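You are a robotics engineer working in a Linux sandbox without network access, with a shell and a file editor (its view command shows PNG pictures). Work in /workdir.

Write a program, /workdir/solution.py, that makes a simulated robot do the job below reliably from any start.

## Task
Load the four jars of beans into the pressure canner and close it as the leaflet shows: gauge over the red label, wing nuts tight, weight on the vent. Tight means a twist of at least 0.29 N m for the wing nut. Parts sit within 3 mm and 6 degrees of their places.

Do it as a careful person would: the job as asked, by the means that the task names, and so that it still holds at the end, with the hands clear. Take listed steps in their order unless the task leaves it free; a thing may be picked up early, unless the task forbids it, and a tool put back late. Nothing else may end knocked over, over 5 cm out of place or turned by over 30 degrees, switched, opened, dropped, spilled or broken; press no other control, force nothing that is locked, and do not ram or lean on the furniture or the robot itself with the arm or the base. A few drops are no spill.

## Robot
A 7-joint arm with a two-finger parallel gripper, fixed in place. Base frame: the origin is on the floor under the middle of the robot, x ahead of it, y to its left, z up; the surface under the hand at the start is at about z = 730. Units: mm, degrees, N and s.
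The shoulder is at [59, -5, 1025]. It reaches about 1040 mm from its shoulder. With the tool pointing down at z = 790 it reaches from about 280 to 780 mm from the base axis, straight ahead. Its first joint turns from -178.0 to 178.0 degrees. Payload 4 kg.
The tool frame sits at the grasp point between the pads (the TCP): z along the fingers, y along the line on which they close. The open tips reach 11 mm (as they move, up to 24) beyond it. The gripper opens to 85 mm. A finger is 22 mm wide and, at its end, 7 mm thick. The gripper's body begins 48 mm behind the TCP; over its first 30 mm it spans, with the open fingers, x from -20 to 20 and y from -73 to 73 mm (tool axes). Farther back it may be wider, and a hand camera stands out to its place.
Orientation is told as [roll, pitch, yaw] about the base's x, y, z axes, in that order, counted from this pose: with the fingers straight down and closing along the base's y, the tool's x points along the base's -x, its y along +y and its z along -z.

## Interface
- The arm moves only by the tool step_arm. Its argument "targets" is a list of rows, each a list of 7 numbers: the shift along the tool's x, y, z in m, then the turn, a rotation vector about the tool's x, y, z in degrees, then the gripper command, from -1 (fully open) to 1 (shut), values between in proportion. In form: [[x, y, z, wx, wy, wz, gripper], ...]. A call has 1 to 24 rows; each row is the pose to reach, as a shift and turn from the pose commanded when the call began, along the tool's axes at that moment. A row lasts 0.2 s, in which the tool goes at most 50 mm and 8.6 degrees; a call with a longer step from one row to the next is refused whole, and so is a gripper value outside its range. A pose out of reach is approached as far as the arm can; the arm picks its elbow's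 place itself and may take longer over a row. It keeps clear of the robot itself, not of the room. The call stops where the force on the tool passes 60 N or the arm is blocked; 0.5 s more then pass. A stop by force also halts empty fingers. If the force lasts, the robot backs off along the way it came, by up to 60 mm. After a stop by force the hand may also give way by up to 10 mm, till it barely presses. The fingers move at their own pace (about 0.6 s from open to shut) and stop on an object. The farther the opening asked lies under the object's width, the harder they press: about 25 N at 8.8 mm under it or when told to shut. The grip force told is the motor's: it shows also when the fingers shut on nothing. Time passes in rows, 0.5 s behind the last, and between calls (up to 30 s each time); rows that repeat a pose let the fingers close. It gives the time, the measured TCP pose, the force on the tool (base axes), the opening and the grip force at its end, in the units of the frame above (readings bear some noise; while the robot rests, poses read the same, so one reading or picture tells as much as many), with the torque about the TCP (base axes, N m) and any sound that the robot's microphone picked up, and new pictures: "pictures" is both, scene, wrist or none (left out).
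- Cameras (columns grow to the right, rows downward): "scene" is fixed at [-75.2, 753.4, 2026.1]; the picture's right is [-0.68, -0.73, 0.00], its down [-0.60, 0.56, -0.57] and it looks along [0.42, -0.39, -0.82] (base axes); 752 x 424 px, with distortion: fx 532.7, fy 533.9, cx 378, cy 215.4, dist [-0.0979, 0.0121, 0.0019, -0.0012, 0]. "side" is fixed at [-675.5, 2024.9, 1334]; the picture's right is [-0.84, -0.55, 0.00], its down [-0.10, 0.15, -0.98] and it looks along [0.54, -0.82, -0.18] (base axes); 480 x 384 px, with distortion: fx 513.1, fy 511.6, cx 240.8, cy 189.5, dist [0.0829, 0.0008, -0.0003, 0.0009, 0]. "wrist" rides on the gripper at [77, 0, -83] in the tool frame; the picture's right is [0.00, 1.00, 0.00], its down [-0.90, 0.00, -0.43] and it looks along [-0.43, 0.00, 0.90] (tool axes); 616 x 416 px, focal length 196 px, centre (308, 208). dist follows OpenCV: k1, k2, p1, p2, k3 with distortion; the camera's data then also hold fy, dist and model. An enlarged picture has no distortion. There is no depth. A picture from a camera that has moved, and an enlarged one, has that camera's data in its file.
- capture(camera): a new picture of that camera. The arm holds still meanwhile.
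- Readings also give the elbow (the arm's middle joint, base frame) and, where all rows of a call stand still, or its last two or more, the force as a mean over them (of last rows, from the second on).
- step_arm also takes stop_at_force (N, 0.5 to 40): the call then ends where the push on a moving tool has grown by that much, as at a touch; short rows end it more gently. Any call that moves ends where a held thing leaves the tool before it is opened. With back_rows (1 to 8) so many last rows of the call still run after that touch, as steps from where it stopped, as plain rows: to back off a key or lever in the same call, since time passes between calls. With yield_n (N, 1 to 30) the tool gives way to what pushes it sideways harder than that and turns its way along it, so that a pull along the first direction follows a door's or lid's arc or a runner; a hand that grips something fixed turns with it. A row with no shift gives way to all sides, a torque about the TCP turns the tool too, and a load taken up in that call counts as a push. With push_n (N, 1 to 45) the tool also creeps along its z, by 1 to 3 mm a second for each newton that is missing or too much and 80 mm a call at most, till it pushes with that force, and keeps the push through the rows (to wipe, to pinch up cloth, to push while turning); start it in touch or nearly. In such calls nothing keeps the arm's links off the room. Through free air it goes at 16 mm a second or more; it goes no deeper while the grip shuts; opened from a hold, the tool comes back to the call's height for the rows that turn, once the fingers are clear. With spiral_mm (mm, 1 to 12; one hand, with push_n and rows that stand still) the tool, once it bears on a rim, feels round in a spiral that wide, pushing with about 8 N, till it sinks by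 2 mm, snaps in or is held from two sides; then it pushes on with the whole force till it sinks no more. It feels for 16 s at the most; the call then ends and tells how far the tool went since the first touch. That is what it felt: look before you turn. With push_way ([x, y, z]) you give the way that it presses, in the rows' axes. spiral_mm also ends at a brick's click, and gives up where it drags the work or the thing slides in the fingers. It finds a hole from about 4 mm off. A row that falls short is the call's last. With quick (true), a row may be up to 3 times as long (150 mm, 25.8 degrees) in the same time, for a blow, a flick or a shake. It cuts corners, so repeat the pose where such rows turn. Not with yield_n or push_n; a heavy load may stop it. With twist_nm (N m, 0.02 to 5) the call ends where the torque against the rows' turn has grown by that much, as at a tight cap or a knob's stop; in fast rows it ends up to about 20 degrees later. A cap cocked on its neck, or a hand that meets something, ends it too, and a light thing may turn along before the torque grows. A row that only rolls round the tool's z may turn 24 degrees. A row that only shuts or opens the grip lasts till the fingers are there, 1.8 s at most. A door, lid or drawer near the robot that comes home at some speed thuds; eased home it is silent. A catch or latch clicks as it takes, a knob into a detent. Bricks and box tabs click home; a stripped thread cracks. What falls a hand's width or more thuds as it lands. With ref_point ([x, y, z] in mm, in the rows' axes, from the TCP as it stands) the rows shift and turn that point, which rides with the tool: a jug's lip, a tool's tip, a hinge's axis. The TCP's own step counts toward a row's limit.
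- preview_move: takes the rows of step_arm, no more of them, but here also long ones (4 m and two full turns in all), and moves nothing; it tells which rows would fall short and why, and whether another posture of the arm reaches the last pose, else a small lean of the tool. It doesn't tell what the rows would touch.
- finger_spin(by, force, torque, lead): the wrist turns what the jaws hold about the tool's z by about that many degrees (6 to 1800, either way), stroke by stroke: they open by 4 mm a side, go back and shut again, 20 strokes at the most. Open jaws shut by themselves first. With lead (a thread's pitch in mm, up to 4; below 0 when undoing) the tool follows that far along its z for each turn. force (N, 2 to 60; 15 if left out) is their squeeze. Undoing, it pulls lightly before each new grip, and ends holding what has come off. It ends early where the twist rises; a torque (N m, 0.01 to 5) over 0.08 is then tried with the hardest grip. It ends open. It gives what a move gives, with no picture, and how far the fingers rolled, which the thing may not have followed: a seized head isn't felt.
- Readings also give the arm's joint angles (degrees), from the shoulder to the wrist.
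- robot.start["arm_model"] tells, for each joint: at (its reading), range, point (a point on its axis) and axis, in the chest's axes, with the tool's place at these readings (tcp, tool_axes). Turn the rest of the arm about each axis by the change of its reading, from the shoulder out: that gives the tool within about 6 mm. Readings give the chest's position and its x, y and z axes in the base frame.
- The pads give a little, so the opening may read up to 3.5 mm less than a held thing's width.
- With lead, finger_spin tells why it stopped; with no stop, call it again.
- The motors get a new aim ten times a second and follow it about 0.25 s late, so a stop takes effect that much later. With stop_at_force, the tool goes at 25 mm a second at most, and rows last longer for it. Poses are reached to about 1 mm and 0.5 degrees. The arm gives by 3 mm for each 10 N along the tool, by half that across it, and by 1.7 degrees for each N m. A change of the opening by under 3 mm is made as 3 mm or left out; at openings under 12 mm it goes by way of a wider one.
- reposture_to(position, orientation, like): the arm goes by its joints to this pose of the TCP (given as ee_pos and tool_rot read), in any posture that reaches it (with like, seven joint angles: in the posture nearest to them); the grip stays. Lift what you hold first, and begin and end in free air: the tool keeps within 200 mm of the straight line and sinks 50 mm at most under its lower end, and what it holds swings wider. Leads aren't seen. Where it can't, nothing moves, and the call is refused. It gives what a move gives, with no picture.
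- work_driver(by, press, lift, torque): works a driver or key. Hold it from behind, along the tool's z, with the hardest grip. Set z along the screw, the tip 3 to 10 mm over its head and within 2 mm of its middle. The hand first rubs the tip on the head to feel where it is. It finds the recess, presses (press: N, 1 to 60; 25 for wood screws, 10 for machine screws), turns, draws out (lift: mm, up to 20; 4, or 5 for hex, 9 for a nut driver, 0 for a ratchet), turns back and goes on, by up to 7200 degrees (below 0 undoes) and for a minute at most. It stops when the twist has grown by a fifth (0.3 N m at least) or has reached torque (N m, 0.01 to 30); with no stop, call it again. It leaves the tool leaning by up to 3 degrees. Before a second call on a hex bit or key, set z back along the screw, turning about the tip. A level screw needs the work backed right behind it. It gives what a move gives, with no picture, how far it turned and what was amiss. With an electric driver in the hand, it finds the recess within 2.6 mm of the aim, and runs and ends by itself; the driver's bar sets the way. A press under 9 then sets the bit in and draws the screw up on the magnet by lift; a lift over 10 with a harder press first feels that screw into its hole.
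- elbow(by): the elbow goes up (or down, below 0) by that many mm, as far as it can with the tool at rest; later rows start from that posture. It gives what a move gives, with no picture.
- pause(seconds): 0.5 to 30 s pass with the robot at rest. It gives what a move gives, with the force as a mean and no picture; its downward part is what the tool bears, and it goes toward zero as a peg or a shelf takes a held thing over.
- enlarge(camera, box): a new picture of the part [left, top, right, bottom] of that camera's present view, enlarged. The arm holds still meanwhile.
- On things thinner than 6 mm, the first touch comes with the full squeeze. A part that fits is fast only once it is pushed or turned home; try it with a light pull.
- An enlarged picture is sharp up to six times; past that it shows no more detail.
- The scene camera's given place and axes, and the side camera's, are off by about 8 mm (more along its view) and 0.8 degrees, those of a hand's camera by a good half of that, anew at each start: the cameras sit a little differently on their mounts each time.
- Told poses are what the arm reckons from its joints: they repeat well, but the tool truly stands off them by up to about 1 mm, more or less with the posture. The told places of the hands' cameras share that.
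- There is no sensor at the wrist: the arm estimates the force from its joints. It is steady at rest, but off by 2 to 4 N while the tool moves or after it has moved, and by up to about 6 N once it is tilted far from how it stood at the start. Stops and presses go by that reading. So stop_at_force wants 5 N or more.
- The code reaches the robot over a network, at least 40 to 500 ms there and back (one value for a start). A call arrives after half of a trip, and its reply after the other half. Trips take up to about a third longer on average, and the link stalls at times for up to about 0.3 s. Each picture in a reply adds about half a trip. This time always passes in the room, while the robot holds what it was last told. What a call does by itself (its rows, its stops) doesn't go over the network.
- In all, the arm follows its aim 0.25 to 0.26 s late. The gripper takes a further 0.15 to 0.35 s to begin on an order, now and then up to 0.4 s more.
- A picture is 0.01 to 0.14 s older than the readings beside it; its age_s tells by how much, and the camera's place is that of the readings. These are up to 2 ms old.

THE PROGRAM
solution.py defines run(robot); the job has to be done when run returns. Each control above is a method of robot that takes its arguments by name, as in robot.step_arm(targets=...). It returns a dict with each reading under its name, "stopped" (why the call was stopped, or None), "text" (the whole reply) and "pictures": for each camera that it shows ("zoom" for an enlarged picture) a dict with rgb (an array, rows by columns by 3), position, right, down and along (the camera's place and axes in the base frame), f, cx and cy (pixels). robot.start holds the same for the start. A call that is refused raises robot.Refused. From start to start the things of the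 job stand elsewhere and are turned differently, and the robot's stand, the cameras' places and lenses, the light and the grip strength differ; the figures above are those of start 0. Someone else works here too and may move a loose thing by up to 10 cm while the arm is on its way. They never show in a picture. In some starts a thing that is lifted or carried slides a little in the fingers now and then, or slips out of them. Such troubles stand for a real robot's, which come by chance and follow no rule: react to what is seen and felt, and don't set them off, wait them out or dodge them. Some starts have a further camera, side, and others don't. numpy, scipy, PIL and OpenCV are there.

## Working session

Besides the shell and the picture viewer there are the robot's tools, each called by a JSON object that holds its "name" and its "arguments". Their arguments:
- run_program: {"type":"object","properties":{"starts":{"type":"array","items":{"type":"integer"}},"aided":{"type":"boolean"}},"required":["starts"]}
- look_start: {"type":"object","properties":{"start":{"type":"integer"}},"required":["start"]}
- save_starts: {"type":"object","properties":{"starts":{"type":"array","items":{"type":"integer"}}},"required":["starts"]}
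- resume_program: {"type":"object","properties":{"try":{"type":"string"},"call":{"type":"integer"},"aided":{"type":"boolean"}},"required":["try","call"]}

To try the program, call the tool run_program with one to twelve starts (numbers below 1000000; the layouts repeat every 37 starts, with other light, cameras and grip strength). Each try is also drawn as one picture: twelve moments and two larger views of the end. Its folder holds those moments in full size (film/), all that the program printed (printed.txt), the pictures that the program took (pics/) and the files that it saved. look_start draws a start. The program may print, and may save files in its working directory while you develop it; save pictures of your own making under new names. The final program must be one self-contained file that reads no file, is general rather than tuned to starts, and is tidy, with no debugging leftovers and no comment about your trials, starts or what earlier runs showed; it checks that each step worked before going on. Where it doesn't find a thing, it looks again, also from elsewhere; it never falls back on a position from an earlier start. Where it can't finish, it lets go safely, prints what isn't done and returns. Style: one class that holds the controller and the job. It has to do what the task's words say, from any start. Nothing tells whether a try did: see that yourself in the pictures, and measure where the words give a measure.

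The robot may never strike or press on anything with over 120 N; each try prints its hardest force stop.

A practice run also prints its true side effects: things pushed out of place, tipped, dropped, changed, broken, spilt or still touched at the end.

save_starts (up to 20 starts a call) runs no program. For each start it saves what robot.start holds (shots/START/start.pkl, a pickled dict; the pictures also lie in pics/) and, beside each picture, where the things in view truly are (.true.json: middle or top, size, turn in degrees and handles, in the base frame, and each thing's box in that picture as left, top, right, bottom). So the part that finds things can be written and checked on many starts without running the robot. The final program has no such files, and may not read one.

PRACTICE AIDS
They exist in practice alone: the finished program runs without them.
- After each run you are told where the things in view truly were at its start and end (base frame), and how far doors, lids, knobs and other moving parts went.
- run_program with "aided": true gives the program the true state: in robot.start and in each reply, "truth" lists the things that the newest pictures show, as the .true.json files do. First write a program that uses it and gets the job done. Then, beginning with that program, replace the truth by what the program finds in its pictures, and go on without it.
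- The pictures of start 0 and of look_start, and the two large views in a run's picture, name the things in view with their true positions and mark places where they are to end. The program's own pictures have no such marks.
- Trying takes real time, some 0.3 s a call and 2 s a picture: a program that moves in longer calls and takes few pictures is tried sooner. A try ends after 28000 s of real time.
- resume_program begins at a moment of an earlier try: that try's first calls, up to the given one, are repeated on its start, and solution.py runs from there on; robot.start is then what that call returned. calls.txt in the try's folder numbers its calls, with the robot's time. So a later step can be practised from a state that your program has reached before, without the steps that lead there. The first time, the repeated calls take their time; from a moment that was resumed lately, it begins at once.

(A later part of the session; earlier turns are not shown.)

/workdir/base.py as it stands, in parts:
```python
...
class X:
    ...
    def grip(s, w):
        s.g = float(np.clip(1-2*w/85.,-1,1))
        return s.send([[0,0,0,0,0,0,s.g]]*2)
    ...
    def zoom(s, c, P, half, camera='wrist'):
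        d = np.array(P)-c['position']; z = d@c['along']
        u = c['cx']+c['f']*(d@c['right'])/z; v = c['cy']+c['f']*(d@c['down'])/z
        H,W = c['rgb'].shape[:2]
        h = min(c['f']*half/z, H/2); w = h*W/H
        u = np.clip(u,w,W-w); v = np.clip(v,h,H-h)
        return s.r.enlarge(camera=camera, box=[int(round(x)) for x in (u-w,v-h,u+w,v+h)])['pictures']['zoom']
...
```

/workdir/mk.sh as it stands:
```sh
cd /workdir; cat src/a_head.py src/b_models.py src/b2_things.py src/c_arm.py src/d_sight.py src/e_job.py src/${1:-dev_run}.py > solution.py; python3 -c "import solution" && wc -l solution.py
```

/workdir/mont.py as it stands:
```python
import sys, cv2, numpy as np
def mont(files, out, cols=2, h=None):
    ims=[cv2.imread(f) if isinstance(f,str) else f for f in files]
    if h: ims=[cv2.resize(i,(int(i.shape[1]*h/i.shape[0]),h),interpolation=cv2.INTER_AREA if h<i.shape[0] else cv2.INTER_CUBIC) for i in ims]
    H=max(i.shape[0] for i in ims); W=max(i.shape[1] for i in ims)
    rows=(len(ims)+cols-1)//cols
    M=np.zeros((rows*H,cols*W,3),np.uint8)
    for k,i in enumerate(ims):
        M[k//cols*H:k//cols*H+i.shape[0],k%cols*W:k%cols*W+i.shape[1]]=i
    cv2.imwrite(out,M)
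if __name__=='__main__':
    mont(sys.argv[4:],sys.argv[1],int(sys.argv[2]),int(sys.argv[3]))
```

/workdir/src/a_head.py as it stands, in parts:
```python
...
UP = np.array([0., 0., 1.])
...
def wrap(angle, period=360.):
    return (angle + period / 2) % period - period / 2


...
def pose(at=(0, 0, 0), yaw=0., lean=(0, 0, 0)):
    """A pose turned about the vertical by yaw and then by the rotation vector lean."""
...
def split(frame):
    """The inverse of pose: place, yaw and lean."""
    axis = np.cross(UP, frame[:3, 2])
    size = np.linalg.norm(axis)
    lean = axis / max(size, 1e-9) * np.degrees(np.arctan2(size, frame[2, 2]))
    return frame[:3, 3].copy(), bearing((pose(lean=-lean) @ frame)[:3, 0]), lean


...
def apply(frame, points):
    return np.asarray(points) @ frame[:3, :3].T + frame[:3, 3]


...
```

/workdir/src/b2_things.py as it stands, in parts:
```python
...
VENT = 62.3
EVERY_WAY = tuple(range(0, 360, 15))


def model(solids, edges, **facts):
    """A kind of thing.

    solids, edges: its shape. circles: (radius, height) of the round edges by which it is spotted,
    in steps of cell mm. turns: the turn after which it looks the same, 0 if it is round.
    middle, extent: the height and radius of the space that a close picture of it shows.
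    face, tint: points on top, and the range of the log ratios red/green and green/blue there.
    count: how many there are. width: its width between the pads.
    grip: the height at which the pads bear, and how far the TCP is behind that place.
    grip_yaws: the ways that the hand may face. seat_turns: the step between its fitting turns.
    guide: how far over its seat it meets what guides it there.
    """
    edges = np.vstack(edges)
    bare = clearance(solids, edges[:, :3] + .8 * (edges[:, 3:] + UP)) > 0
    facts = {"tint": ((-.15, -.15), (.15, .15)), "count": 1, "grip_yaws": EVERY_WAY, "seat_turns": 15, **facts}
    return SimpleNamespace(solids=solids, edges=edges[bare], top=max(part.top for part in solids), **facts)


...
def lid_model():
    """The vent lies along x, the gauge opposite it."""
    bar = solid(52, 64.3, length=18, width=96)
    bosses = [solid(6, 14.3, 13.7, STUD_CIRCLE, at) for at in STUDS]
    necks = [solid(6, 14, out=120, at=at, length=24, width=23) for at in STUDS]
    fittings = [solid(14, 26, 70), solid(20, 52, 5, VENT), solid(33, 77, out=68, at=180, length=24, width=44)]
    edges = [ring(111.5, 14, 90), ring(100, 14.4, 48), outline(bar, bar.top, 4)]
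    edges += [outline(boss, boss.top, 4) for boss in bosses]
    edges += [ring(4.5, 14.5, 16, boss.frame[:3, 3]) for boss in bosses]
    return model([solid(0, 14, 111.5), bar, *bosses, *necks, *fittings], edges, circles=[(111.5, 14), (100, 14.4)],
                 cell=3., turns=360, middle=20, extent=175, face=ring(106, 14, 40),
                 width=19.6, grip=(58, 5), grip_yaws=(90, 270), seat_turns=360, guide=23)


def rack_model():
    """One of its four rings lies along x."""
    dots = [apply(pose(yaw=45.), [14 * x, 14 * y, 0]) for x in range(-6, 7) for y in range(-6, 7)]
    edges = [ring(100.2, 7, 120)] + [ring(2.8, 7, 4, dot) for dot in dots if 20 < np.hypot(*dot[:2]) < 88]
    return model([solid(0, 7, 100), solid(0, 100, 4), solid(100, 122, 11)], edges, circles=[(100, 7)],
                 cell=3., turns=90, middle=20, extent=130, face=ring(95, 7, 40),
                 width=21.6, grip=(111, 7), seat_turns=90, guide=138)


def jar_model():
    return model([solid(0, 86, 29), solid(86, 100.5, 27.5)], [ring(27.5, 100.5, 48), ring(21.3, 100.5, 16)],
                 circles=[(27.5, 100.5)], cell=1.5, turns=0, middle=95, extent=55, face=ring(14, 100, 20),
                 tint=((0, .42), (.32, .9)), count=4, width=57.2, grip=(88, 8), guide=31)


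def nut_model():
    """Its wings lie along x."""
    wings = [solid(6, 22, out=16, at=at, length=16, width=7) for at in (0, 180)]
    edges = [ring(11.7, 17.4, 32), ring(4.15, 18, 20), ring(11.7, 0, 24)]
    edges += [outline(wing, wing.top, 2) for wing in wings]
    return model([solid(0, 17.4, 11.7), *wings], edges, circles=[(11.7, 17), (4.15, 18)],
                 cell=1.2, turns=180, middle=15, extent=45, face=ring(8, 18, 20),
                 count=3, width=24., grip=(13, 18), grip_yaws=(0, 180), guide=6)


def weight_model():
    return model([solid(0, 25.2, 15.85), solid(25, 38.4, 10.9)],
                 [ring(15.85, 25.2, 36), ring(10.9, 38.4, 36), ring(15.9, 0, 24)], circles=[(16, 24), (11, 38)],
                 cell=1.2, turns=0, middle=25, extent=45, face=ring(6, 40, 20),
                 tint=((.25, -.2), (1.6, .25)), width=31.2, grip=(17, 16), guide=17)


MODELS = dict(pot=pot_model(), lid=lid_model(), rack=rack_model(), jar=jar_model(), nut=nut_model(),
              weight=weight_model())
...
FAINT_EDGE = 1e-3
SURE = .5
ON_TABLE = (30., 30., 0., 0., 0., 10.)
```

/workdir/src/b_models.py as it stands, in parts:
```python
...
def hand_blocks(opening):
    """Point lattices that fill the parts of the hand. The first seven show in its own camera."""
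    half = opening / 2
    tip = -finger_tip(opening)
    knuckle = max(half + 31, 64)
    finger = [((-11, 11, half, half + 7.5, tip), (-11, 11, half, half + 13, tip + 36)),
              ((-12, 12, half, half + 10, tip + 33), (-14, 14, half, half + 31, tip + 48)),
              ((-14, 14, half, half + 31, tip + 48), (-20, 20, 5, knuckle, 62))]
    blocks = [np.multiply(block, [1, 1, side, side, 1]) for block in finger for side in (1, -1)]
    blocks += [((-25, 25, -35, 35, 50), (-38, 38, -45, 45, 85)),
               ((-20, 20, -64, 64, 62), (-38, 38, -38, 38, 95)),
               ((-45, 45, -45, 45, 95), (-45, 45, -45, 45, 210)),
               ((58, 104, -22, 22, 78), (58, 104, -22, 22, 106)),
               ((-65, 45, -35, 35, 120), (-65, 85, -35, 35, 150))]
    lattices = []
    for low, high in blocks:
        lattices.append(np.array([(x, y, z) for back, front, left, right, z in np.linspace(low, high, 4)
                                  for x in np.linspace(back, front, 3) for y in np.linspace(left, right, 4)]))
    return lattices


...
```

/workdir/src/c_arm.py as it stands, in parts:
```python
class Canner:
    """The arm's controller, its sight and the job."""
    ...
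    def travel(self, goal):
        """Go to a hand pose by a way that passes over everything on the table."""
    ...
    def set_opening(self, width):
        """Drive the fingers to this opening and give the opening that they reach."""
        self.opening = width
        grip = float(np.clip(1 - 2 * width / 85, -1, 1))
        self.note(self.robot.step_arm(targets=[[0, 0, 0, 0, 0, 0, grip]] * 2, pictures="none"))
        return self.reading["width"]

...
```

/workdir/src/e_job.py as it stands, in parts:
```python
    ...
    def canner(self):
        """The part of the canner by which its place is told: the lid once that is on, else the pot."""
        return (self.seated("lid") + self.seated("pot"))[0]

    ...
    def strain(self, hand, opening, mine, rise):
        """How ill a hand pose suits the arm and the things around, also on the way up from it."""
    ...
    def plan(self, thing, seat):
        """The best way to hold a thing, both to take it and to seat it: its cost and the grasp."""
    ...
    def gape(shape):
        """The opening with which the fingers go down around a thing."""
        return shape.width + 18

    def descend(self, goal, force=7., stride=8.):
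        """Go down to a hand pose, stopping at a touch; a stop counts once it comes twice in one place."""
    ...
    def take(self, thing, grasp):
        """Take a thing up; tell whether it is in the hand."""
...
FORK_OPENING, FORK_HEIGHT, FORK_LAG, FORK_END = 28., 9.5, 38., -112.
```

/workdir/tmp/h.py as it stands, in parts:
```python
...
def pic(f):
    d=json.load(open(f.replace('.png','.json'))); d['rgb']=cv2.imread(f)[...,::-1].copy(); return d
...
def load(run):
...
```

```bash
cd /workdir && cat src/e_job.py src/dev_run.py; cat tmp/t5.py
```

```text
    # ------------------------------------------------------- finding things

    def loose(self, kind):
        return [thing for thing in self.things if thing.kind == kind and not thing.seated]

    def seated(self, kind):
        return [thing for thing in self.things if thing.kind == kind and thing.seated]

    def missing(self, kind):
        return MODELS[kind].count - sum(thing.kind == kind for thing in self.things)

    def close_up(self, kind, frame, margin=0.):
        return self.snap(apply(frame, MODELS[kind].middle * UP), MODELS[kind].extent + margin)

    def confirm(self, kind, frame, span=12., depth=0.):
        """The pose at which an enlarged picture shows a thing near this pose, or None."""
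        view = self.close_up(kind, frame, span / 2)
        found = self.sightings(kind, view, frame, span, 2, depth)
        return found[0][1] if found and found[0][0] > SURE else None

    def outlooks(self, around=None):
        """Hand poses from which to search the table: first around a place, then all over."""
        if around is not None:
            for side in (0, 100, -100):
                yield self.viewpoint(np.r_[around[:2, 3], self.table], 450, side, 10)
        for radius, azimuths in ((520, (40, 10, 70, -20, 100, -50)), (380, (-35, -5, 25, 55, 85)),
                                 (680, (85, 55, 25, -5, -35))):
            for azimuth in azimuths:
                point = np.r_[self.shoulder[:2], self.table] + radius * toward(azimuth)
                yield self.viewpoint(point, 470, 0, 0)

    def find_pot(self):
        """Find the pot, and from pictures all around it the camera's true seat on the hand."""
        for index, hand in enumerate(self.outlooks()):
            (self.travel if index else self.straighten)(hand)
            view = self.snap()
            found = self.sightings("pot", view, pose([*view.camera[:2, 3], self.table]), 480, 1, 14)
            if found and found[0][0] > SURE and self.calibrate(pose([*found[0][1][:2, 3], self.table])):
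                return
        raise RuntimeError("the pot was not found")

    def calibrate(self, pot):
        views, places = [], []
        for side, slant, distance in ((-140, 35, 330), (-60, 15, 310), (0, 25, 290), (60, 35, 310), (140, 20, 330)):
            self.travel(self.viewpoint(apply(pot, MODELS["pot"].middle * UP), distance, side, slant, 10))
            view = self.close_up("pot", pot, 10)
            for support, place in self.sightings("pot", view, pot, 50, 1, 21)[:1]:
                if support > SURE:
                    views.append(view)
                    places.append(place[:3, 3] - self.table * UP)
        if len(views) < 4:
            return False
        terms = np.vstack([np.hstack([-view.camera[:3, :3], np.eye(3)[:, :2]]) for view in views])
        answer = np.linalg.lstsq(terms, np.concatenate(places), rcond=None)[0]
        self.mount_error = pose(answer[:3]) @ self.mount_error
        pot = self.best_turn("pot", views[0], pose([*answer[3:], self.table]))
        self.white, self.wood = (
            np.median(np.vstack([self.tints(view, apply(pot, points[:, :3])) for view in views]), 0)
            for points in (MODELS["pot"].face, ring(190, 0, 60)))
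        self.wood = self.wood - self.white

        def evidence(turn):
            label = apply(turn, LABEL)
            facing = [view for view in views if (view.camera[:3, 3] - label[0]) @ turn[:3, 0] < -20]
            red = max([self.share(view, label, (.6, -.3), (2.5, .4)) for view in facing], default=0)
            return red + sum(self.support("pot", view, turn) for view in views)

        pot = max((pot @ pose(yaw=yaw) for yaw in STUDS), key=evidence)
        pot = self.fit("pot", views, pot, (30, 30, .5, 0, 0, 10), mount_slack=(5, 5, 5, .5, .5, .5))
        if min(self.support("pot", view, pot) for view in views) < SURE:
            self.mount_error, self.white = EYE, np.zeros(2)
            return False
        self.table = pot[2, 3]
        self.things.append(SimpleNamespace(kind="pot", frame=pot, seated=True))
        return True

    def scan(self, span=480.):
        """Bring the list of loose things up to date with what the camera shows from here."""
        view = self.snap()
        under = pose([*view.camera[:2, 3], self.table])
        for kind, shape in MODELS.items():
            if len(self.seated(kind)) == shape.count:
                continue
            seen = [frame for support, frame in self.sightings(kind, view, under, span, 2 * shape.count + 2)
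                    if support > .3 and self.looks_right(kind, view, frame)]
            unseen = [thing for thing in self.loose(kind) if all(apart(thing.frame, frame) > 6 for frame in seen)]
            for frame in seen:
                if any(apart(thing.frame, frame) <= 6 for thing in self.loose(kind)):
                    continue
                frame = self.confirm(kind, frame)
                if frame is None or apart(frame, self.seated("pot")[0].frame) < 120:
                    continue
                twins = self.loose(kind) if self.missing(kind) else unseen
                twin = min(twins, key=lambda thing: apart(thing.frame, frame), default=None)
                if twin and apart(twin.frame, frame) < (shape.circles[0][0] * 1.8 if self.missing(kind) else 130):
                    twin.frame = frame
                elif self.missing(kind):
                    self.things.append(SimpleNamespace(kind=kind, frame=frame, seated=False))

    def survey(self, kinds, around=None):
        """Search the table until all things of these kinds are known."""
        for hand in self.outlooks(around):
            if not any(map(self.missing, kinds)):
                return
            self.travel(hand)
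            self.scan()
        lacking = [kind for kind in kinds if self.missing(kind)]
        if lacking:
            raise RuntimeError("not found: " + ", ".join(lacking))

    def forget(self, thing):
        self.things = [other for other in self.things if other is not thing]

    def canner(self):
        """The part of the canner by which its place is told: the lid once that is on, else the pot."""
        return (self.seated("lid") + self.seated("pot"))[0]

    def watch_canner(self):
        """Make sure of the canner's place; tell whether it could be seen from here."""
        base = self.canner()
        view = self.close_up(base.kind, base.frame)
        frame = self.fit(base.kind, [view], base.frame, (1, 1, 0, 0, 0, .4), spread=2.5)
        if self.support(base.kind, view, frame) < SURE:
            return False
        self.shift_canner(frame)
        return True

    def shift_canner(self, frame):
        shift = frame @ np.linalg.inv(self.canner().frame)
        for thing in self.things:
            if thing.seated:
                thing.frame = shift @ thing.frame

    def find_canner(self):
        """Look for the canner from the robot's side of it, where a held thing hides little of it."""
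        base = self.canner()
        azimuth = self.azimuth(base.frame)
        radius = max(np.hypot(*(base.frame[:2, 3] - self.shoulder[:2])) - 210, 380)
        for side, aside in ((90, -8), (-90, 8), (90, 12), (-90, -12)):
            point = np.r_[self.shoulder[:2], self.headroom() + 90] + radius * toward(azimuth + aside)
            grasp = np.linalg.inv(self.pivot())
            self.travel(pose(point, azimuth + side - split(grasp)[1]) @ grasp)
            for support, frame in self.sightings(base.kind, self.snap(), base.frame, 200, 2)[:1]:
                frame = self.confirm(base.kind, frame) if support > .35 else None
                if frame is not None:
                    yaw = wrap(gap(base.frame, frame)[1][2], 120)
                    return self.shift_canner(pose(frame[:3, 3], split(base.frame)[1] + yaw))
        raise RuntimeError("the canner is no longer to be seen")

    # ----------------------------------------------------- taking and placing

    def strain(self, hand, opening, mine, rise):
        """How ill a hand pose suits the arm and the things around, also on the way up from it."""
        reach, bend, twist = self.posture(np.array([hand, raised(hand, rise)]))
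        side = wrap(split(hand)[1] - self.azimuth(hand))
        points = apply(hand, np.vstack(hand_blocks(opening)))
        room = min([12., *(
            clearance(MODELS[thing.kind].solids, apply(np.linalg.inv(thing.frame), points), True).min()
            for thing in self.things
            if thing is not mine and apart(thing.frame, hand) < MODELS[thing.kind].extent + 170)])
        return (3 * max(0, reach[0] - 720) + .3 * max(0, reach[1] - 715) + max(0, 340 - reach[0])
                + 2 * max(0, 22 - bend.min()) + 3 * max(0, max(abs(side), *abs(twist)) - 140)
                + max(0, abs(wrap(twist - side)).max() - 35) + abs(side) / 60
                + .25 * (12 - room) ** 2 + 20 * max(0, 2 - room))

    def plan(self, thing, seat):
        """The best way to hold a thing, both to take it and to seat it: its cost and the grasp."""
        shape = MODELS[thing.kind]
        plans = []
        rolls = range(-18, 19, 3) if thing.kind == "lid" else (0,)
        for pitch in range(-28, 29, 4):
            setting = {yaw: self.strain(seat @ self.grasp_at(shape, yaw, pitch), shape.width + 8, thing, 40)
                       for yaw in (shape.grip_yaws if shape.seat_turns == 360 else EVERY_WAY)}
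            for yaw, roll in itertools.product(shape.grip_yaws, rolls):
                grasp = self.grasp_at(shape, yaw, pitch, roll)
                cost = self.strain(thing.frame @ grasp, self.gape(shape), thing, 20)
                cost += min(setting[(yaw + turn) % 360] for turn in range(0, 360, shape.seat_turns))
                plans.append((cost + (pitch / 8) ** 2 + abs(roll) * 1.5, grasp))
        return min(plans, key=lambda plan: plan[0])

    @staticmethod
    def grasp_at(shape, yaw, pitch, roll=0):
        return pose(shape.grip[0] * UP, yaw) @ pose(lean=(roll, pitch, 0)) @ pose(shape.grip[1] * UP)

    @staticmethod
    def gape(shape):
        """The opening with which the fingers go down around a thing."""
        return shape.width + 18

    def descend(self, goal, force=7., stride=8.):
        """Go down to a hand pose, stopping at a touch; a stop counts once it comes twice in one place."""
        for _ in range(4):
            height = self.hand[2, 3]
            if self.move(goal, stride, stop_at_force=force):
                return True
            self.check_hold()
            if height - self.hand[2, 3] < 1:
                break
        return False

    def check_hold(self):
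        if self.held and self.reading["width"] < MODELS[self.held.kind].width - 8:
            raise RuntimeError("the " + self.held.kind + " slipped out of the fingers")

    def take(self, thing, grasp):
        """Take a thing up; tell whether it is in the hand."""
        shape = MODELS[thing.kind]
        self.set_opening(self.gape(shape))
        height = max(55., self.table + 160 - (thing.frame @ grasp)[2, 3])
        self.travel(raised(thing.frame @ grasp, height))
        before = [other.frame for other in self.things]
        self.scan(220.)
        frame = self.confirm(thing.kind, thing.frame)
        if frame is None:
            self.forget(thing)
            return False
        thing.frame = frame
        if len(before) != len(self.things) or not all(
                alike(old, other.frame, 8, 15) for old, other in zip(before, self.things)):
            return False
        self.move(raised(frame @ grasp, height))
        if self.descend(frame @ grasp):
            frame = self.confirm(thing.kind, frame)
            if frame is not None and alike(frame, thing.frame, 4, 6):
                thing.frame = frame
                if abs(self.set_opening(0) - shape.width) < 4:
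                    self.held, self.grasp = thing, np.linalg.inv(frame) @ self.hand
                    self.move(raised(self.hand, 25), 6)
                    self.check_hold()
                    return True
                self.set_opening(self.gape(shape))
        self.move(raised(self.hand, height), 15)
        return False

    def watch_held(self):
        """Measure how the held thing sits in the hand; tell whether it could be seen."""
        kind = self.held.kind
        view = self.close_up(kind, self.held.frame)
        pads = view.hand @ pose(-MODELS[kind].grip[1] * UP)
        frame = view.hand @ np.linalg.inv(self.grasp)
        frame = self.fit(kind, [view], frame, (2, 1, 2, 1.5, 3, 2), pads, spread=3.)
        support = self.support(kind, view, frame)
        print("held", kind, round(support, 2), *gap(view.hand @ np.linalg.inv(self.grasp), frame))
        if support < SURE:
            return False
        self.held.frame, self.grasp = frame, np.linalg.inv(frame) @ view.hand
        return True

    def seat_held(self, seat):
        """Lower the held thing onto its seat, a pose relative to the canner; tell whether it sits."""
        thing, shape = self.held, MODELS[self.held.kind]
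        self.watch_held()
        seat = min((seat @ pose(yaw=turn) for turn in range(0, 360, shape.seat_turns)), key=lambda turned: self.strain(
            self.canner().frame @ turned @ self.grasp, shape.width + 8, thing, 40))

        def over(height):
            return raised(self.canner().frame @ seat @ self.grasp, height)

        entry = shape.guide + 8
        hover = max(entry + 15, self.table + 180 - (self.canner().frame @ seat)[2, 3])
        for attempt in range(4):
            self.travel(over(hover))
            self.check_hold()
            if not self.watch_canner():
                print("canner not seen")
                self.find_canner()
                self.travel(over(hover))
            self.watch_held()
            self.move(over(hover), 10)
            if self.descend(over(entry)):
                self.watch_held()
                self.move(over(entry), 5)
                self.descend(over(-4), stride=2.5 if shape.guide < 40 else 8.)
            left = gap(self.canner().frame @ seat, thing.frame)
            print("seat", thing.kind, attempt, *left, self.reading["ft_force"])
            if left[0][2] < 2.5:
                return True
            if abs(left[0][2] - shape.guide) < 5:
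                down = self.hand[2, :3] * [-1, 1, 1]
                self.note(self.robot.step_arm(targets=[[0, 0, 0, 0, 0, 0, 1]] * 8, push_n=9, spiral_mm=4,
                                              push_way=down.tolist(), pictures="none"))
                left = gap(self.canner().frame @ seat, thing.frame)
                print("spiral", *left, self.reading["ft_force"], self.reading["text"].split("\n")[-1])
                if left[0][2] < 2.5:
                    return True
        return False

    def let_go(self):
        thing, self.held = self.held, None
        self.set_opening(self.reading["width"] + (7 if thing.kind == "jar" else 12))
        return thing

    def bring(self, kind, seat):
        """Bring a thing of this kind to its seat and leave it there."""
        for _ in range(8):
            if not self.loose(kind):
                self.survey([kind])
            plans = [(*self.plan(thing, self.canner().frame @ seat), thing) for thing in self.loose(kind)]
            cost, grasp, thing = min(plans, key=lambda plan: plan[0])
            print("plan", kind, round(cost, 1), split(grasp)[1:], thing.frame[:3, 3])
            if self.take(thing, grasp):
                break
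        else:
            raise RuntimeError("a " + kind + " could not be taken")
        if not self.seat_held(seat):
            raise RuntimeError("the " + kind + " would not go onto its seat")
        wanted = self.canner().frame @ seat
        self.let_go()
        yaw = split(thing.frame)[1]
        if MODELS[kind].seat_turns > 15:
            yaw -= wrap(yaw - split(wanted)[1], MODELS[kind].seat_turns)
        thing.frame = pose(wanted[:3, 3], yaw)
        self.move(raised(self.hand, 60), 12)
        frame = self.confirm(kind, thing.frame)
        print("placed", kind, None if frame is None else gap(thing.frame, frame))
        if frame is not None:
            thing.frame = frame
        thing.seated = True
        return thing

    # ------------------------------------------------------------ wing nuts

    def twist_felt(self):
        """The torque with which the work resists a tightening turn of the hand."""
        return float(np.array(self.reading["ft_torque"]) @ self.hand[:3, 2])

    def roll(self, angle, step=7.5, **guard):
        """Turn the hand about its own axis; below zero tightens."""
        count = int(np.ceil(abs(angle) / step))
        return self.follow([self.hand @ pose(yaw=angle * (index + 1) / count) for index in range(count)], **guard)

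    def tighten(self, nut):
        """Run a wing nut down and tighten it, with the half open fingers astride its wings as a fork."""
        self.set_opening(FORK_OPENING)
        length = finger_tip(FORK_OPENING)
        lid = self.canner()
        idle = []
        for stroke in range(20):
            azimuth = self.azimuth(nut.frame)
            tips = apply(nut.frame, FORK_HEIGHT * UP)
            lean = split(self.within_reach(pose(tips + (length + 30) * UP, azimuth), tips + 26 * UP))[2]
            side = wrap(split(nut.frame)[1] - azimuth - 50, 180) + 50

            def fork(side, height=0.):
                return pose(tips + height * UP, azimuth + side, lean) @ pose(length * UP)

            (self.move if stroke else self.travel)(fork(side, 24))
            idle.append(self.twist_felt())
            view = self.close_up("nut", nut.frame)
            frame = self.fit("nut", [view], nut.frame, (0, 0, 1, 0, 0, 15), spread=3.)
            print("stroke", stroke, round(self.support("nut", view, frame), 2), *gap(nut.frame, frame), round(gap(lid.frame, frame)[0][2], 1), np.linalg.norm(lean).round(1), self.reading["joint angles"])
            if self.support("nut", view, frame) > SURE:
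                nut.frame = frame
            if not self.descend(fork(side), stride=4.):
                print("fork stopped", gap(fork(side), self.hand))
            idle.append(self.twist_felt())
            while True:
                left = FORK_END - side - wrap(split(self.hand)[1] - azimuth - side + 120) + 120
                if left > -1 or self.roll(left, twist_nm=.45):
                    break
                felt = []
                while len(felt) < 6 or max(felt[-2:]) > .25 and len(felt) < 20:
                    self.roll(-2.5)
                    felt.append(self.twist_felt() - np.median(idle))
                    if len(felt) > 1 and min(felt[-2:]) > .55:
                        print("tight", np.array(felt).round(2), np.median(idle), self.reading["ft_force"])
                        self.roll(15)
                        self.move(raised(self.hand, 40), 8)
                        return
                print("false stop", np.array(felt).round(2))
            nut.frame = pose(nut.frame[:3, 3] - (side - FORK_END - FORK_LAG) / 360 * 1.25 * UP, azimuth + FORK_END + FORK_LAG)
            nut.frame[2, 3] = max(nut.frame[2, 3], lid.frame[2, 3] + 14.4)
            self.move(fork(FORK_END + 20, 24), 8)
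        raise RuntimeError("a wing nut did not come tight")

    # -------------------------------------------------------------- the job

    def work(self):
        self.find_pot()
        self.survey(list(MODELS))
        rack = self.bring("rack", pose(6 * UP, 45.))
        rings = [np.linalg.inv(self.canner().frame) @ rack.frame @ pose(60 * toward(at) + 7 * UP, at)
                 for at in (0., 90., 180., 270.)]
        for seat in sorted(rings, key=lambda seat: -apart(self.canner().frame @ seat, pose(self.shoulder))):
            self.bring("jar", seat)
        self.bring("lid", pose(138 * UP))
        for at in STUDS:
            self.tighten(self.bring("nut", pose(STUD_CIRCLE * toward(at) + 23 * UP)))
        self.bring("weight", pose([VENT, 0, 35]))


FORK_OPENING, FORK_HEIGHT, FORK_LAG, FORK_END = 28., 9.5, 38., -112.

import json, traceback
np.set_printoptions(precision=1, suppress=True, linewidth=200)
class Dev(Canner):
    log = []
    def make_view(self, picture, opening):
        import sys
        f = sys._getframe(); names = []
        while f and len(names) < 7:
            names.append(f.f_code.co_name); f = f.f_back
        self.log.append(dict(tag=' '.join(n for n in names if n not in ('make_view', 'snap', 'work', 'run', '<module>')), opening=opening, truth=[], clock=self.reading['clock'],
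                             mount_error=self.mount_error.tolist(), white=self.white.tolist(), wood=self.wood.tolist(), table=self.table, mount=self.mount.tolist(),
                             things=[dict(kind=t.kind, frame=t.frame.tolist(), seated=t.seated, held=t is self.held) for t in self.things]))
        json.dump(self.log, open('log.json', 'w'))
        return super().make_view(picture, opening)
    def note(self, reply):
        ok = super().note(reply)
        if reply['stopped'] and 'force on the tool changed' not in reply['stopped'] and 'torque grew' not in reply['stopped']: print('  STOP', reply['clock'], reply['stopped'])
        for l in reply['text'].split('\n'):
            if 'sound' in l or 'heard' in l: print('  SOUND', reply['clock'], l)
        return ok
def run(robot):
    c = Dev(robot); c.log = []
    try: c.work()
    except RuntimeError as e: print('FAILED', e)
    print('end', c.reading['clock'])
from h import *
import time
L=json.load(open('layouts.json'))
c,V,T=load(RUNS[0])
for s in L:
    c.things=[SimpleNamespace(kind=k,frame=pose([x,y,730],w),seated=k=='pot') for k,x,y,w in L[s]]
    out=[]; t=time.time()
    def do(kind,seat):
        S=c.canner().frame@seat
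        cost,G,th=min(((*c.plan(th,S),th) for th in c.loose(kind)),key=lambda p:p[0])
        l=(pose(yaw=-split(G)[1])@G); l=split(l)[2]
        out.append('%s %.0f(%.0f%s)'%(kind[0],cost,l[1],',r%.0f'%l[0] if abs(l[0])>1 else ''))
        th.frame=S; th.seated=True
    do('rack',pose(6*UP,45.))
    R=[pose(60*toward(a)+13*UP,a) for a in (45.,135.,225.,315.)]
    for r in sorted(R,key=lambda r:-apart(c.canner().frame@r,pose(c.shoulder))): do('jar',r)
    do('lid',pose(138*UP))
    for a in STUDS: do('nut',pose(133*toward(a)+23*UP))
    do('weight',pose([VENT,0,35]))
    print(s,*out,'%.0fs'%(time.time()-t))
```

View /workdir/start0/pics/000_scene.png

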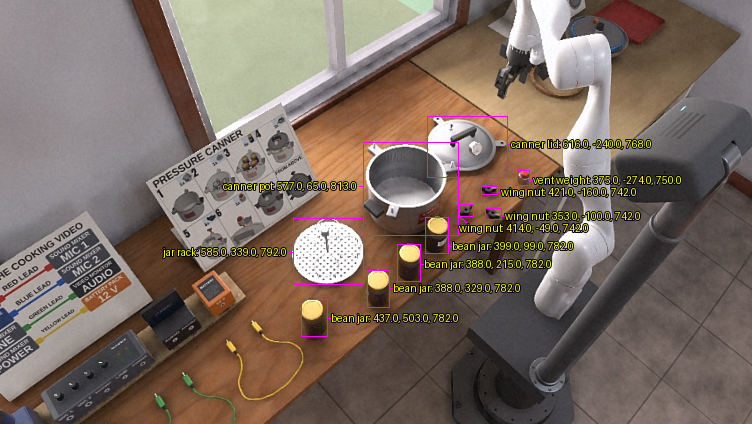

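```bash
cd /workdir/tmp && cat h.py && python3 -c "
import json,numpy as np
L=json.load(open('layouts.json'))
for s in L:
    pot=[t for t in L[s] if t[0]=='pot'][0]
    lid=[t for t in L[s] if t[0]=='lid'][0]
    print(s,'pot',np.round(pot[1:]),' nuts',[(round(np.hypot(t[1]-pot[1],t[2]-pot[2])), round(np.hypot(t[1]-60,t[2])), round((t[3]-np.degrees(np.arctan2(t[2]-pot[2],t[1]-pot[1]))+90)%180-90)) for t in L[s] if t[0]=='nut'], 'w',[(round(np.hypot(t[1]-pot[1],t[2]-pot[2])), round(np.hypot(t[1]-60,t[2]))) for t in L[s] if t[0]=='weight'])
"
```

```text
"offline harness"
import sys, json, glob, pickle, os, numpy as np, cv2
sys.path.insert(0,'/workdir')
from mont import mont
SRC=''.join(open('/workdir/src/'+f).read() for f in ('a_head.py','b_models.py','b2_things.py','c_arm.py','d_sight.py','e_job.py') if os.path.exists('/workdir/src/'+f))
exec(SRC)
np.set_printoptions(precision=2, suppress=True, linewidth=200)
KIND = {'canner pot': 'pot', 'canner lid': 'lid', 'jar rack': 'rack', 'bean jar': 'jar', 'wing nut': 'nut', 'vent weight': 'weight'}
def true_pose(t):
    k = KIND[t['name']]; c = np.array([*t['centre'][:2], t['foot_top_z'][0]]); y = t['yaw']
    if k == 'pot': y += 90; c -= 17 * toward(y)
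    if k == 'lid': y += 90; c -= 16.5 * toward(y)
    if k == 'rack': y += 45
    return k, pose(c, y)
def pic(f):
    d=json.load(open(f.replace('.png','.json'))); d['rgb']=cv2.imread(f)[...,::-1].copy(); return d
class Rob: pass
def load(run):
    s=int(run.rstrip('/').split('start')[-1]); r=Rob()
    r.start=pickle.load(open(f'/workdir/shots/{s%37}/start.pkl','rb'))
    c=Canner(r); log=json.load(open(run+'/log.json'))
    files=[f for f in sorted(glob.glob(run+'/pics/*.png'),key=lambda f:int(os.path.basename(f).split('_')[0])) if not os.path.basename(f).startswith('000')]
    V=[];T=[]
    for f,l in zip(files,log):
        v=c.make_view(pic(f),l['opening']); v.tag=l['tag']; v.file=f; v.truth=[true_pose(t) for t in l['truth']]; v.log=l; V.append(v)
        for k,P in v.truth:
            if not any(k==kk and apart(P,Q)<3 for kk,Q in T): T.append((k,P))
    return c,V,T
RUNS=sorted(glob.glob('/workdir/runs/01[45]_start*'))
def draw(c,v,pts,im=None,col=(0,255,0),k=2):
    im=cv2.resize(v.rgb[...,::-1],None,fx=k,fy=k,interpolation=cv2.INTER_CUBIC) if im is None else im
    for u in (c.project(v,pts)+.5)*k-.5:
        if abs(u).max()<5000: cv2.circle(im,tuple(int(round(a)) for a in u),1,col,-1)
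    return im
def ortho(c,v,frame,z,half,res):
    t=np.arange(-half,half,res)+res/2; X,Y=np.meshgrid(t,-t)
    uv=c.project(v,apply(frame,np.stack([X,Y,z+0*X],-1))).astype(np.float32)
    return cv2.remap(v.rgb[...,::-1],uv[...,0],uv[...,1],cv2.INTER_CUBIC)
0 pot [560.  65.   0.]  nuts [(185, 357, 48), (265, 310, -25), (264, 395, -16)] w [(386, 417)]
1 pot [493. 523.  45.]  nuts [(260, 494, 34), (249, 575, 68), (319, 598, 68)] w [(431, 613)]
2 pot [545. 346.  42.]  nuts [(243, 581, 44), (378, 593, 24), (330, 542, -50)] w [(403, 686)]
3 pot [457. 359.  50.]  nuts [(173, 367, -12), (239, 376, -77), (333, 485, 51)] w [(450, 556)]
4 pot [409. 445.  45.]  nuts [(187, 380, 78), (179, 513, -76), (231, 440, -64)] w [(278, 540)]
5 pot [497. 461.  41.]  nuts [(270, 523, 4), (179, 458, -51), (357, 489, 23)] w [(481, 633)]
6 pot [508. 386.  48.]  nuts [(247, 429, 1), (369, 657, -6), (208, 588, 66)] w [(501, 605)]
7 pot [491. 553. 220.]  nuts [(254, 496, 35), (223, 485, 11), (306, 530, -3)] w [(399, 555)]
8 pot [506. 391. 142.]  nuts [(192, 409, 76), (237, 535, -57), (304, 488, -6)] w [(450, 689)]
9 pot [415. 466.  47.]  nuts [(180, 416, 23), (176, 421, 22), (486, 510, 55)] w [(501, 582)]
10 pot [564. 447.  43.]  nuts [(238, 503, -65), (162, 520, 83), (289, 570, -38)] w [(443, 675)]
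11 pot [614.  41.   4.]  nuts [(195, 362, 17), (220, 473, 11), (524, 604, 29)] w [(457, 560)]
12 pot [623.  76.  -4.]  nuts [(207, 362, 26), (183, 401, 11), (359, 505, 84)] w [(226, 475)]
13 pot [503. 432.  44.]  nuts [(168, 454, 86), (210, 483, 12), (321, 529, -72)] w [(286, 477)]
14 pot [565.  68.  -3.]  nuts [(157, 378, -67), (314, 356, 6), (433, 441, 33)] w [(436, 503)]
15 pot [424. 474.  46.]  nuts [(177, 436, -42), (256, 474, -45), (332, 470, 14)] w [(466, 616)]
16 pot [426. 452.  52.]  nuts [(376, 493, 18), (328, 425, -9), (195, 387, 37)] w [(496, 525)]
17 pot [457. 422.  40.]  nuts [(213, 379, 46), (289, 442, -14), (385, 565, -78)] w [(464, 548)]
18 pot [470. 475.  45.]  nuts [(265, 498, 38), (222, 543, 14), (210, 473, 28)] w [(182, 629)]
19 pot [563. 465.  48.]  nuts [(201, 501, -68), (413, 623, 73), (500, 682, -45)] w [(325, 574)]
```

```bash
cd /workdir && ls runs | head -50; ls runs/002_start0/pics runs/003_start0/pics | head -60; ls tmp
```

```text
002_start0
003_start0
004_start0
005_start0
006_start0
007_start0
008_start0
009_start0
010_start0
011_start0
012_start0
013_start0
014_start19
014_start7
015_start0
015_start1
015_start2
015_start3
015_start4
015_start5
015_start6
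015_start8
015_start9
runs/002_start0/pics:
000_scene.json
000_scene.png
000_side.json
000_side.png
000_wrist.json
000_wrist.png
001_zoom.json
001_zoom.png
002_zoom.json
002_zoom.png
003_zoom.json
003_zoom.png
004_zoom.json
004_zoom.png
005_zoom.json
005_zoom.png
006_zoom.json
006_zoom.png
007_zoom.json
007_zoom.png
008_zoom.json
008_zoom.png

runs/003_start0/pics:
000_scene.json
000_scene.png
000_side.json
000_side.png
000_wrist.json
000_wrist.png
004_wrist.json
004_wrist.png
005_zoom.json
005_zoom.png
R.pkl
a.png
b.png
c.png
cal.pkl
geo.py
geo2.py
h.py
lay.py
layouts.json
m.png
m1.py
m2.py
m3.py
mask.png
p.pkl
t.py
t1.py
t2.py
t3.py
t4.py
t5.py
```

```bash
cd /workdir && cat > src/dev_hand.py <<'EOF'

import json
def run(robot):
    c = Canner(robot)
    out=[]
    for yaw in (-57+90, -57, -57-90):
        c.travel(pose([300, 420, 1100], yaw+90))
        for cam in ('side',):
            w = robot.start['pictures'][cam]
            p = apply(c.hand, [0,0,100]) - w['position']
            u = w['cx']+w['f']*(p@w['right'])/(p@w['along']); v = w['cy']+w['f']*(p@w['down'])/(p@w['along'])
            robot.enlarge(camera=cam, box=[int(u-55),int(v-44),int(u+55),int(v+44)])
            out.append(c.hand.tolist())
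    json.dump(out, open('hands.json','w'))
EOF
sh mk.sh dev_hand
```

```text
993 solution.py
```

{"name": "run_program", "arguments": {"starts": [0], "aided": true}}

```text
start 0: the program ran to its end; ended at 26 s after 8 calls; force stops 0; side effects: none; picture: runs/016_start0/film.png
truly, at the start (base frame, mm): canner pot middle [577.0, 65.0, 813.0], turned -90.0 degrees; jar rack middle [585.0, 339.0, 792.0], turned -86.0 degrees; bean jar middle [437.0, 503.0, 782.0], turned 96.0 degrees; bean jar middle [399.0, 99.0, 782.0], turned -88.0 degrees; bean jar middle [388.0, 329.0, 782.0], turned 128.0 degrees; bean jar middle [388.0, 215.0, 782.0], turned 66.0 degrees; canner lid middle [616.0, -240.0, 768.0], turned -101.0 degrees; vent weight middle [375.0, -274.0, 750.0], turned -52.0 degrees; wing nut middle [414.0, -49.0, 742.0], turned 86.0 degrees; wing nut middle [353.0, -100.0, 742.0], turned -166.0 degrees; wing nut middle [421.0, -160.0, 742.0], turned 42.0 degrees
truly, at the end (base frame, mm): canner pot middle [577.0, 65.0, 813.0], turned -90.0 degrees; jar rack middle [585.0, 339.0, 792.0], turned -86.0 degrees; bean jar middle [437.0, 503.0, 782.0], turned 96.0 degrees; bean jar middle [399.0, 99.0, 782.0], turned -88.0 degrees; bean jar middle [388.0, 329.0, 782.0], turned 128.0 degrees; bean jar middle [388.0, 215.0, 782.0], turned 66.0 degrees; canner lid middle [616.0, -240.0, 768.0], turned -101.0 degrees; vent weight middle [375.0, -274.0, 750.0], turned -52.0 degrees; wing nut middle [414.0, -49.0, 742.0], turned 86.0 degrees; wing nut middle [353.0, -100.0, 742.0], turned -166.0 degrees; wing nut middle [421.0, -160.0, 742.0], turned 42.0 degrees
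```

```bash
cd /workdir/tmp && cat > hv.py <<'EOF'
from h import *
H=json.load(open('/workdir/runs/016_start0/hands.json'))
fs=sorted(glob.glob('/workdir/runs/016_start0/pics/*zoom.png'))
ims=[]
for f,h in zip(fs,H):
    p=pic(f); h=np.array(h); im=cv2.resize(p['rgb'][...,::-1],None,fx=1.4,fy=1.4)
    for b in hand_blocks(85):
        q=apply(h,b)-p['position']; u=np.c_[p['cx']+p['f']*(q@p['right'])/(q@p['along']),p['cy']+p['f']*(q@p['down'])/(q@p['along'])]*1.4
        cv2.polylines(im,[cv2.convexHull(u.astype(np.int32))],True,(0,255,0),1)
    ims.append(im)
cv2.imwrite('a.png',np.hstack(ims))
EOF
python3 hv.py
```

```text
(no output)
```

View /workdir/tmp/a.png

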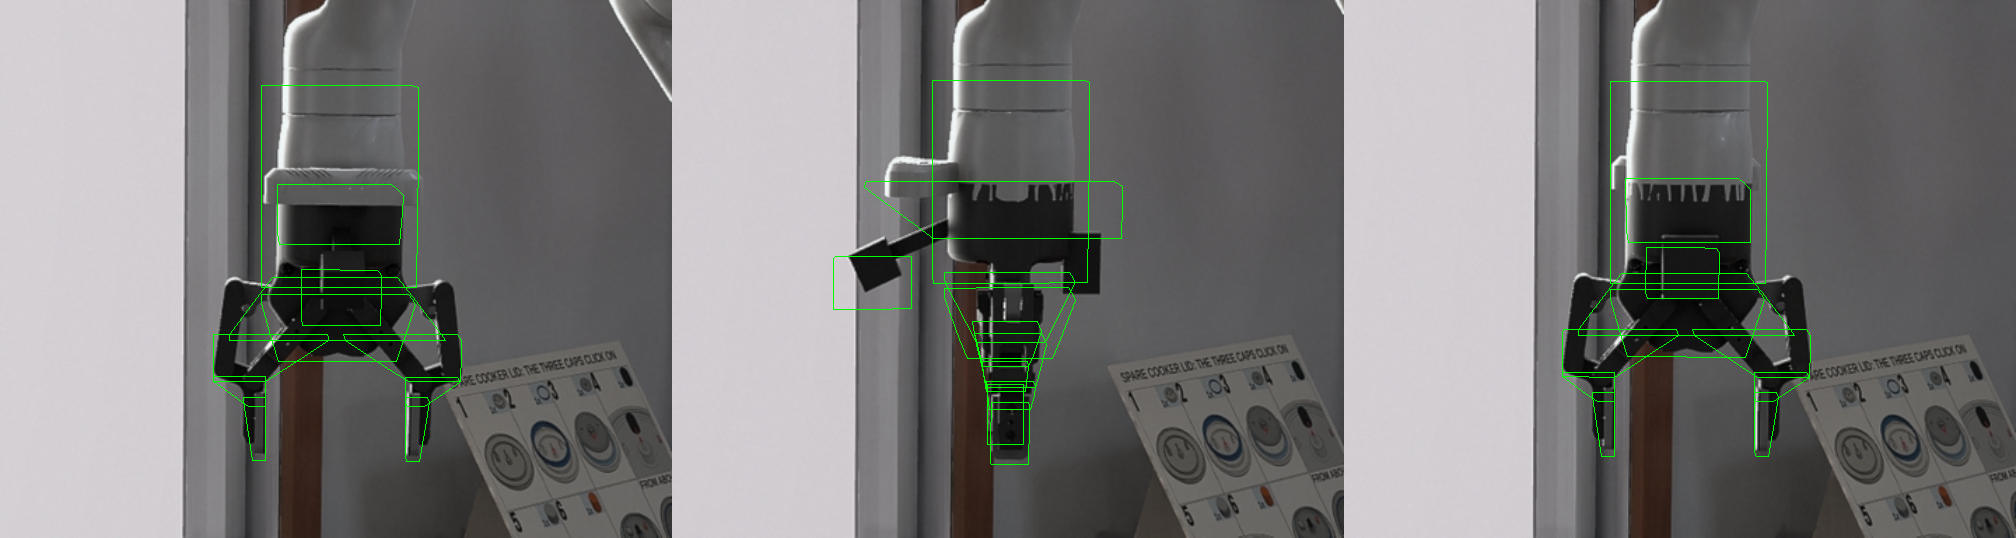

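```bash
cd /workdir && python3 - <<'EOF'
import re
def sub(f, a, b, n=1):
    s=open(f).read(); assert s.count(a)>=1, (f,a); open(f,'w').write(s.replace(a,b) if n==0 else s.replace(a,b,n))
sub('src/b_models.py', '''    blocks += [((-25, 25, -35, 35, 50), (-38, 38, -45, 45, 85)),
               ((-20, 20, -64, 64, 62), (-38, 38, -38, 38, 95)),
               ((-45, 45, -45, 45, 95), (-45, 45, -45, 45, 210)),
               ((58, 104, -22, 22, 78), (58, 104, -22, 22, 106)),
               ((-65, 45, -35, 35, 120), (-65, 85, -35, 35, 150))]
''','''    blocks += [((-25, 25, -35, 35, 50), (-30, 38, -45, 45, 85)),
               ((-20, 20, -64, 64, 62), (-20, 20, -66, 66, 96)),
               ((-34, 34, -34, 34, 100), (-36, 36, -36, 36, 230)),
               ((-53, -33, -18, 18, 84), (-53, -33, -18, 18, 122)),
               ((62, 96, -15, 15, 81), (40, 96, -15, 15, 120)),
               ((30, 73, -46, 46, 139), (30, 73, -46, 46, 166))]
''')
sub('src/b2_things.py','''    count: how many there are. width: its width between the pads.
    grip: the height at which the pads bear, and how far the TCP is behind that place.
    grip_yaws: the ways that the hand may face. seat_turns: the step between its fitting turns.
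''','''    count: how many there are. seat_turns: the step between the turns at which it fits its seat.
    grip: the height at which the pads bear, and how far the TCP is behind that place.
    holds: the ways that the hand may face, each with the width between the pads and a cost.
''')
sub('src/b2_things.py','"count": 1, "grip_yaws": EVERY_WAY, "seat_turns": 15,','"count": 1, "seat_turns": 15,')
sub('src/b2_things.py','EVERY_WAY = tuple(range(0, 360, 15))\n\n','''

def holds(width, step, first=0, cost=0.):
    return [SimpleNamespace(yaw=yaw % 360, width=width, cost=cost) for yaw in range(first, first + 360, step)]

''')
sub('src/b2_things.py','width=19.6, grip=(58, 5), grip_yaws=(90, 270),','holds=holds(19.6, 180, 90), grip=(58, 5),')
sub('src/b2_things.py','width=21.6,','holds=holds(21.6, 15),')
sub('src/b2_things.py','width=57.2,','holds=holds(57.2, 15),')
sub('src/b2_things.py','width=31.2,','holds=holds(31.2, 15),')
sub('src/b2_things.py','count=3, width=24., grip=(13, 18), grip_yaws=(0, 180), guide=6)','''count=3, grip=(13, 18), guide=6,
                 holds=holds(24., 180) + holds(24., 180, 20, 2.) + holds(24., 180, -20, 2.) + holds(47.5, 180, 90, 8.))''')
sub('src/e_job.py','''+ max(0, 340 - reach[0])
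                + 2 * max(0, 22 - bend.min())''','''+ .3 * max(0, 290 - reach[0])
                + .5 * max(0, 18 - bend.min())''')
s=open('src/e_job.py').read()
a=s.index('    def plan(self'); b=s.index('    def descend(')
s=s[:a]+'''    def plan(self, thing, seat):
        """The best way to hold a thing, both to take it and to seat it: its cost, grasp and width."""
        shape = MODELS[thing.kind]
        best = (np.inf, None, None)
        rolls = range(-18, 19, 3) if thing.kind == "lid" else (0,)
        for pitch, roll, hold in itertools.product(sorted(range(-28, 29, 4), key=abs), sorted(rolls, key=abs), shape.holds):
            cost = (pitch / 8) ** 2 + abs(roll) * 1.5 + hold.cost
            grasp = self.grasp_at(shape, hold.yaw, pitch, roll)
            if cost < best[0]:
                cost += self.strain(thing.frame @ grasp, hold.width + GAPE, thing, 20)
            if cost < best[0]:
                cost += self.best_seat(thing, seat, self.grasp_at(shape, hold.yaw, pitch), hold.width)[0]
            if cost < best[0]:
                best = (cost, grasp, hold.width)
        return best

    def best_seat(self, thing, seat, grasp, width):
        """Of the turns at which a thing fits its seat, the easiest one for this grasp, with its cost."""
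        seats = [seat @ pose(yaw=turn) for turn in range(0, 360, MODELS[thing.kind].seat_turns)]
        costs = [self.strain(self.canner().frame @ turned @ grasp, width + 8, thing, 40) for turned in seats]
        return min(costs), seats[np.argmin(costs)]

    @staticmethod
    def grasp_at(shape, yaw, pitch, roll=0):
        return pose(shape.grip[0] * UP, yaw) @ pose(lean=(roll, pitch, 0)) @ pose(shape.grip[1] * UP)

'''+s[b:]
s=s.replace('self.reading["width"] < MODELS[self.held.kind].width - 8','self.reading["width"] < self.held.width - 8')
s=s.replace('def take(self, thing, grasp):','def take(self, thing, grasp, width):').replace('self.gape(shape)','width + GAPE').replace('abs(self.set_opening(0) - shape.width) < 4:\n','abs(self.set_opening(0) - width) < 4:\n                    thing.width = self.reading["width"]\n')
s=s.replace('''        shape = MODELS[thing.kind]
        self.set_opening(width + GAPE)''','''        self.set_opening(width + GAPE)''')
s=s.replace('''        seat = min((seat @ pose(yaw=turn) for turn in range(0, 360, shape.seat_turns)), key=lambda turned: self.strain(
            self.canner().frame @ turned @ self.grasp, shape.width + 8, thing, 40))
''','''        seat = self.best_seat(thing, seat, self.grasp, thing.width)[1]
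''')
s=s.replace('self.plan(thing, self.canner().frame @ seat)','self.plan(thing, seat)').replace('cost, grasp, thing = min','cost, grasp, width, thing = min').replace('self.take(thing, grasp)','self.take(thing, grasp, width)')
s=s.replace('\n\nFORK_OPENING, FORK_HEIGHT, FORK_LAG, FORK_END = 28., 9.5, 38., -112.\n','')
open('src/e_job.py','w').write(s)
sub('src/b2_things.py','SURE = .5\n','SURE = .5\nGAPE = 18.\nFORK_OPENING, FORK_HEIGHT, FORK_LAG, FORK_END = 28., 9.5, 38., -112.\n')
sub('tmp/t5.py','cost,G,th=min(((*c.plan(th,S),th)','cost,G,w,th=min(((*c.plan(th,seat),th)')
sub('tmp/t5.py',"out.append('%s %.0f(%.0f%s)'%(kind[0],cost,l[1],","out.append('%s %.0f(%.0f%s)'%(kind[0]+('%.0f'%wrap(split(G)[1],180) if kind=='nut' else ''),cost,l[1],")
EOF
cd tmp && time python3 t5.py
```

```text
Still running in the background as job /tmp/bash_jobs.1000/219dd7f934f9 (pid 3045).
```

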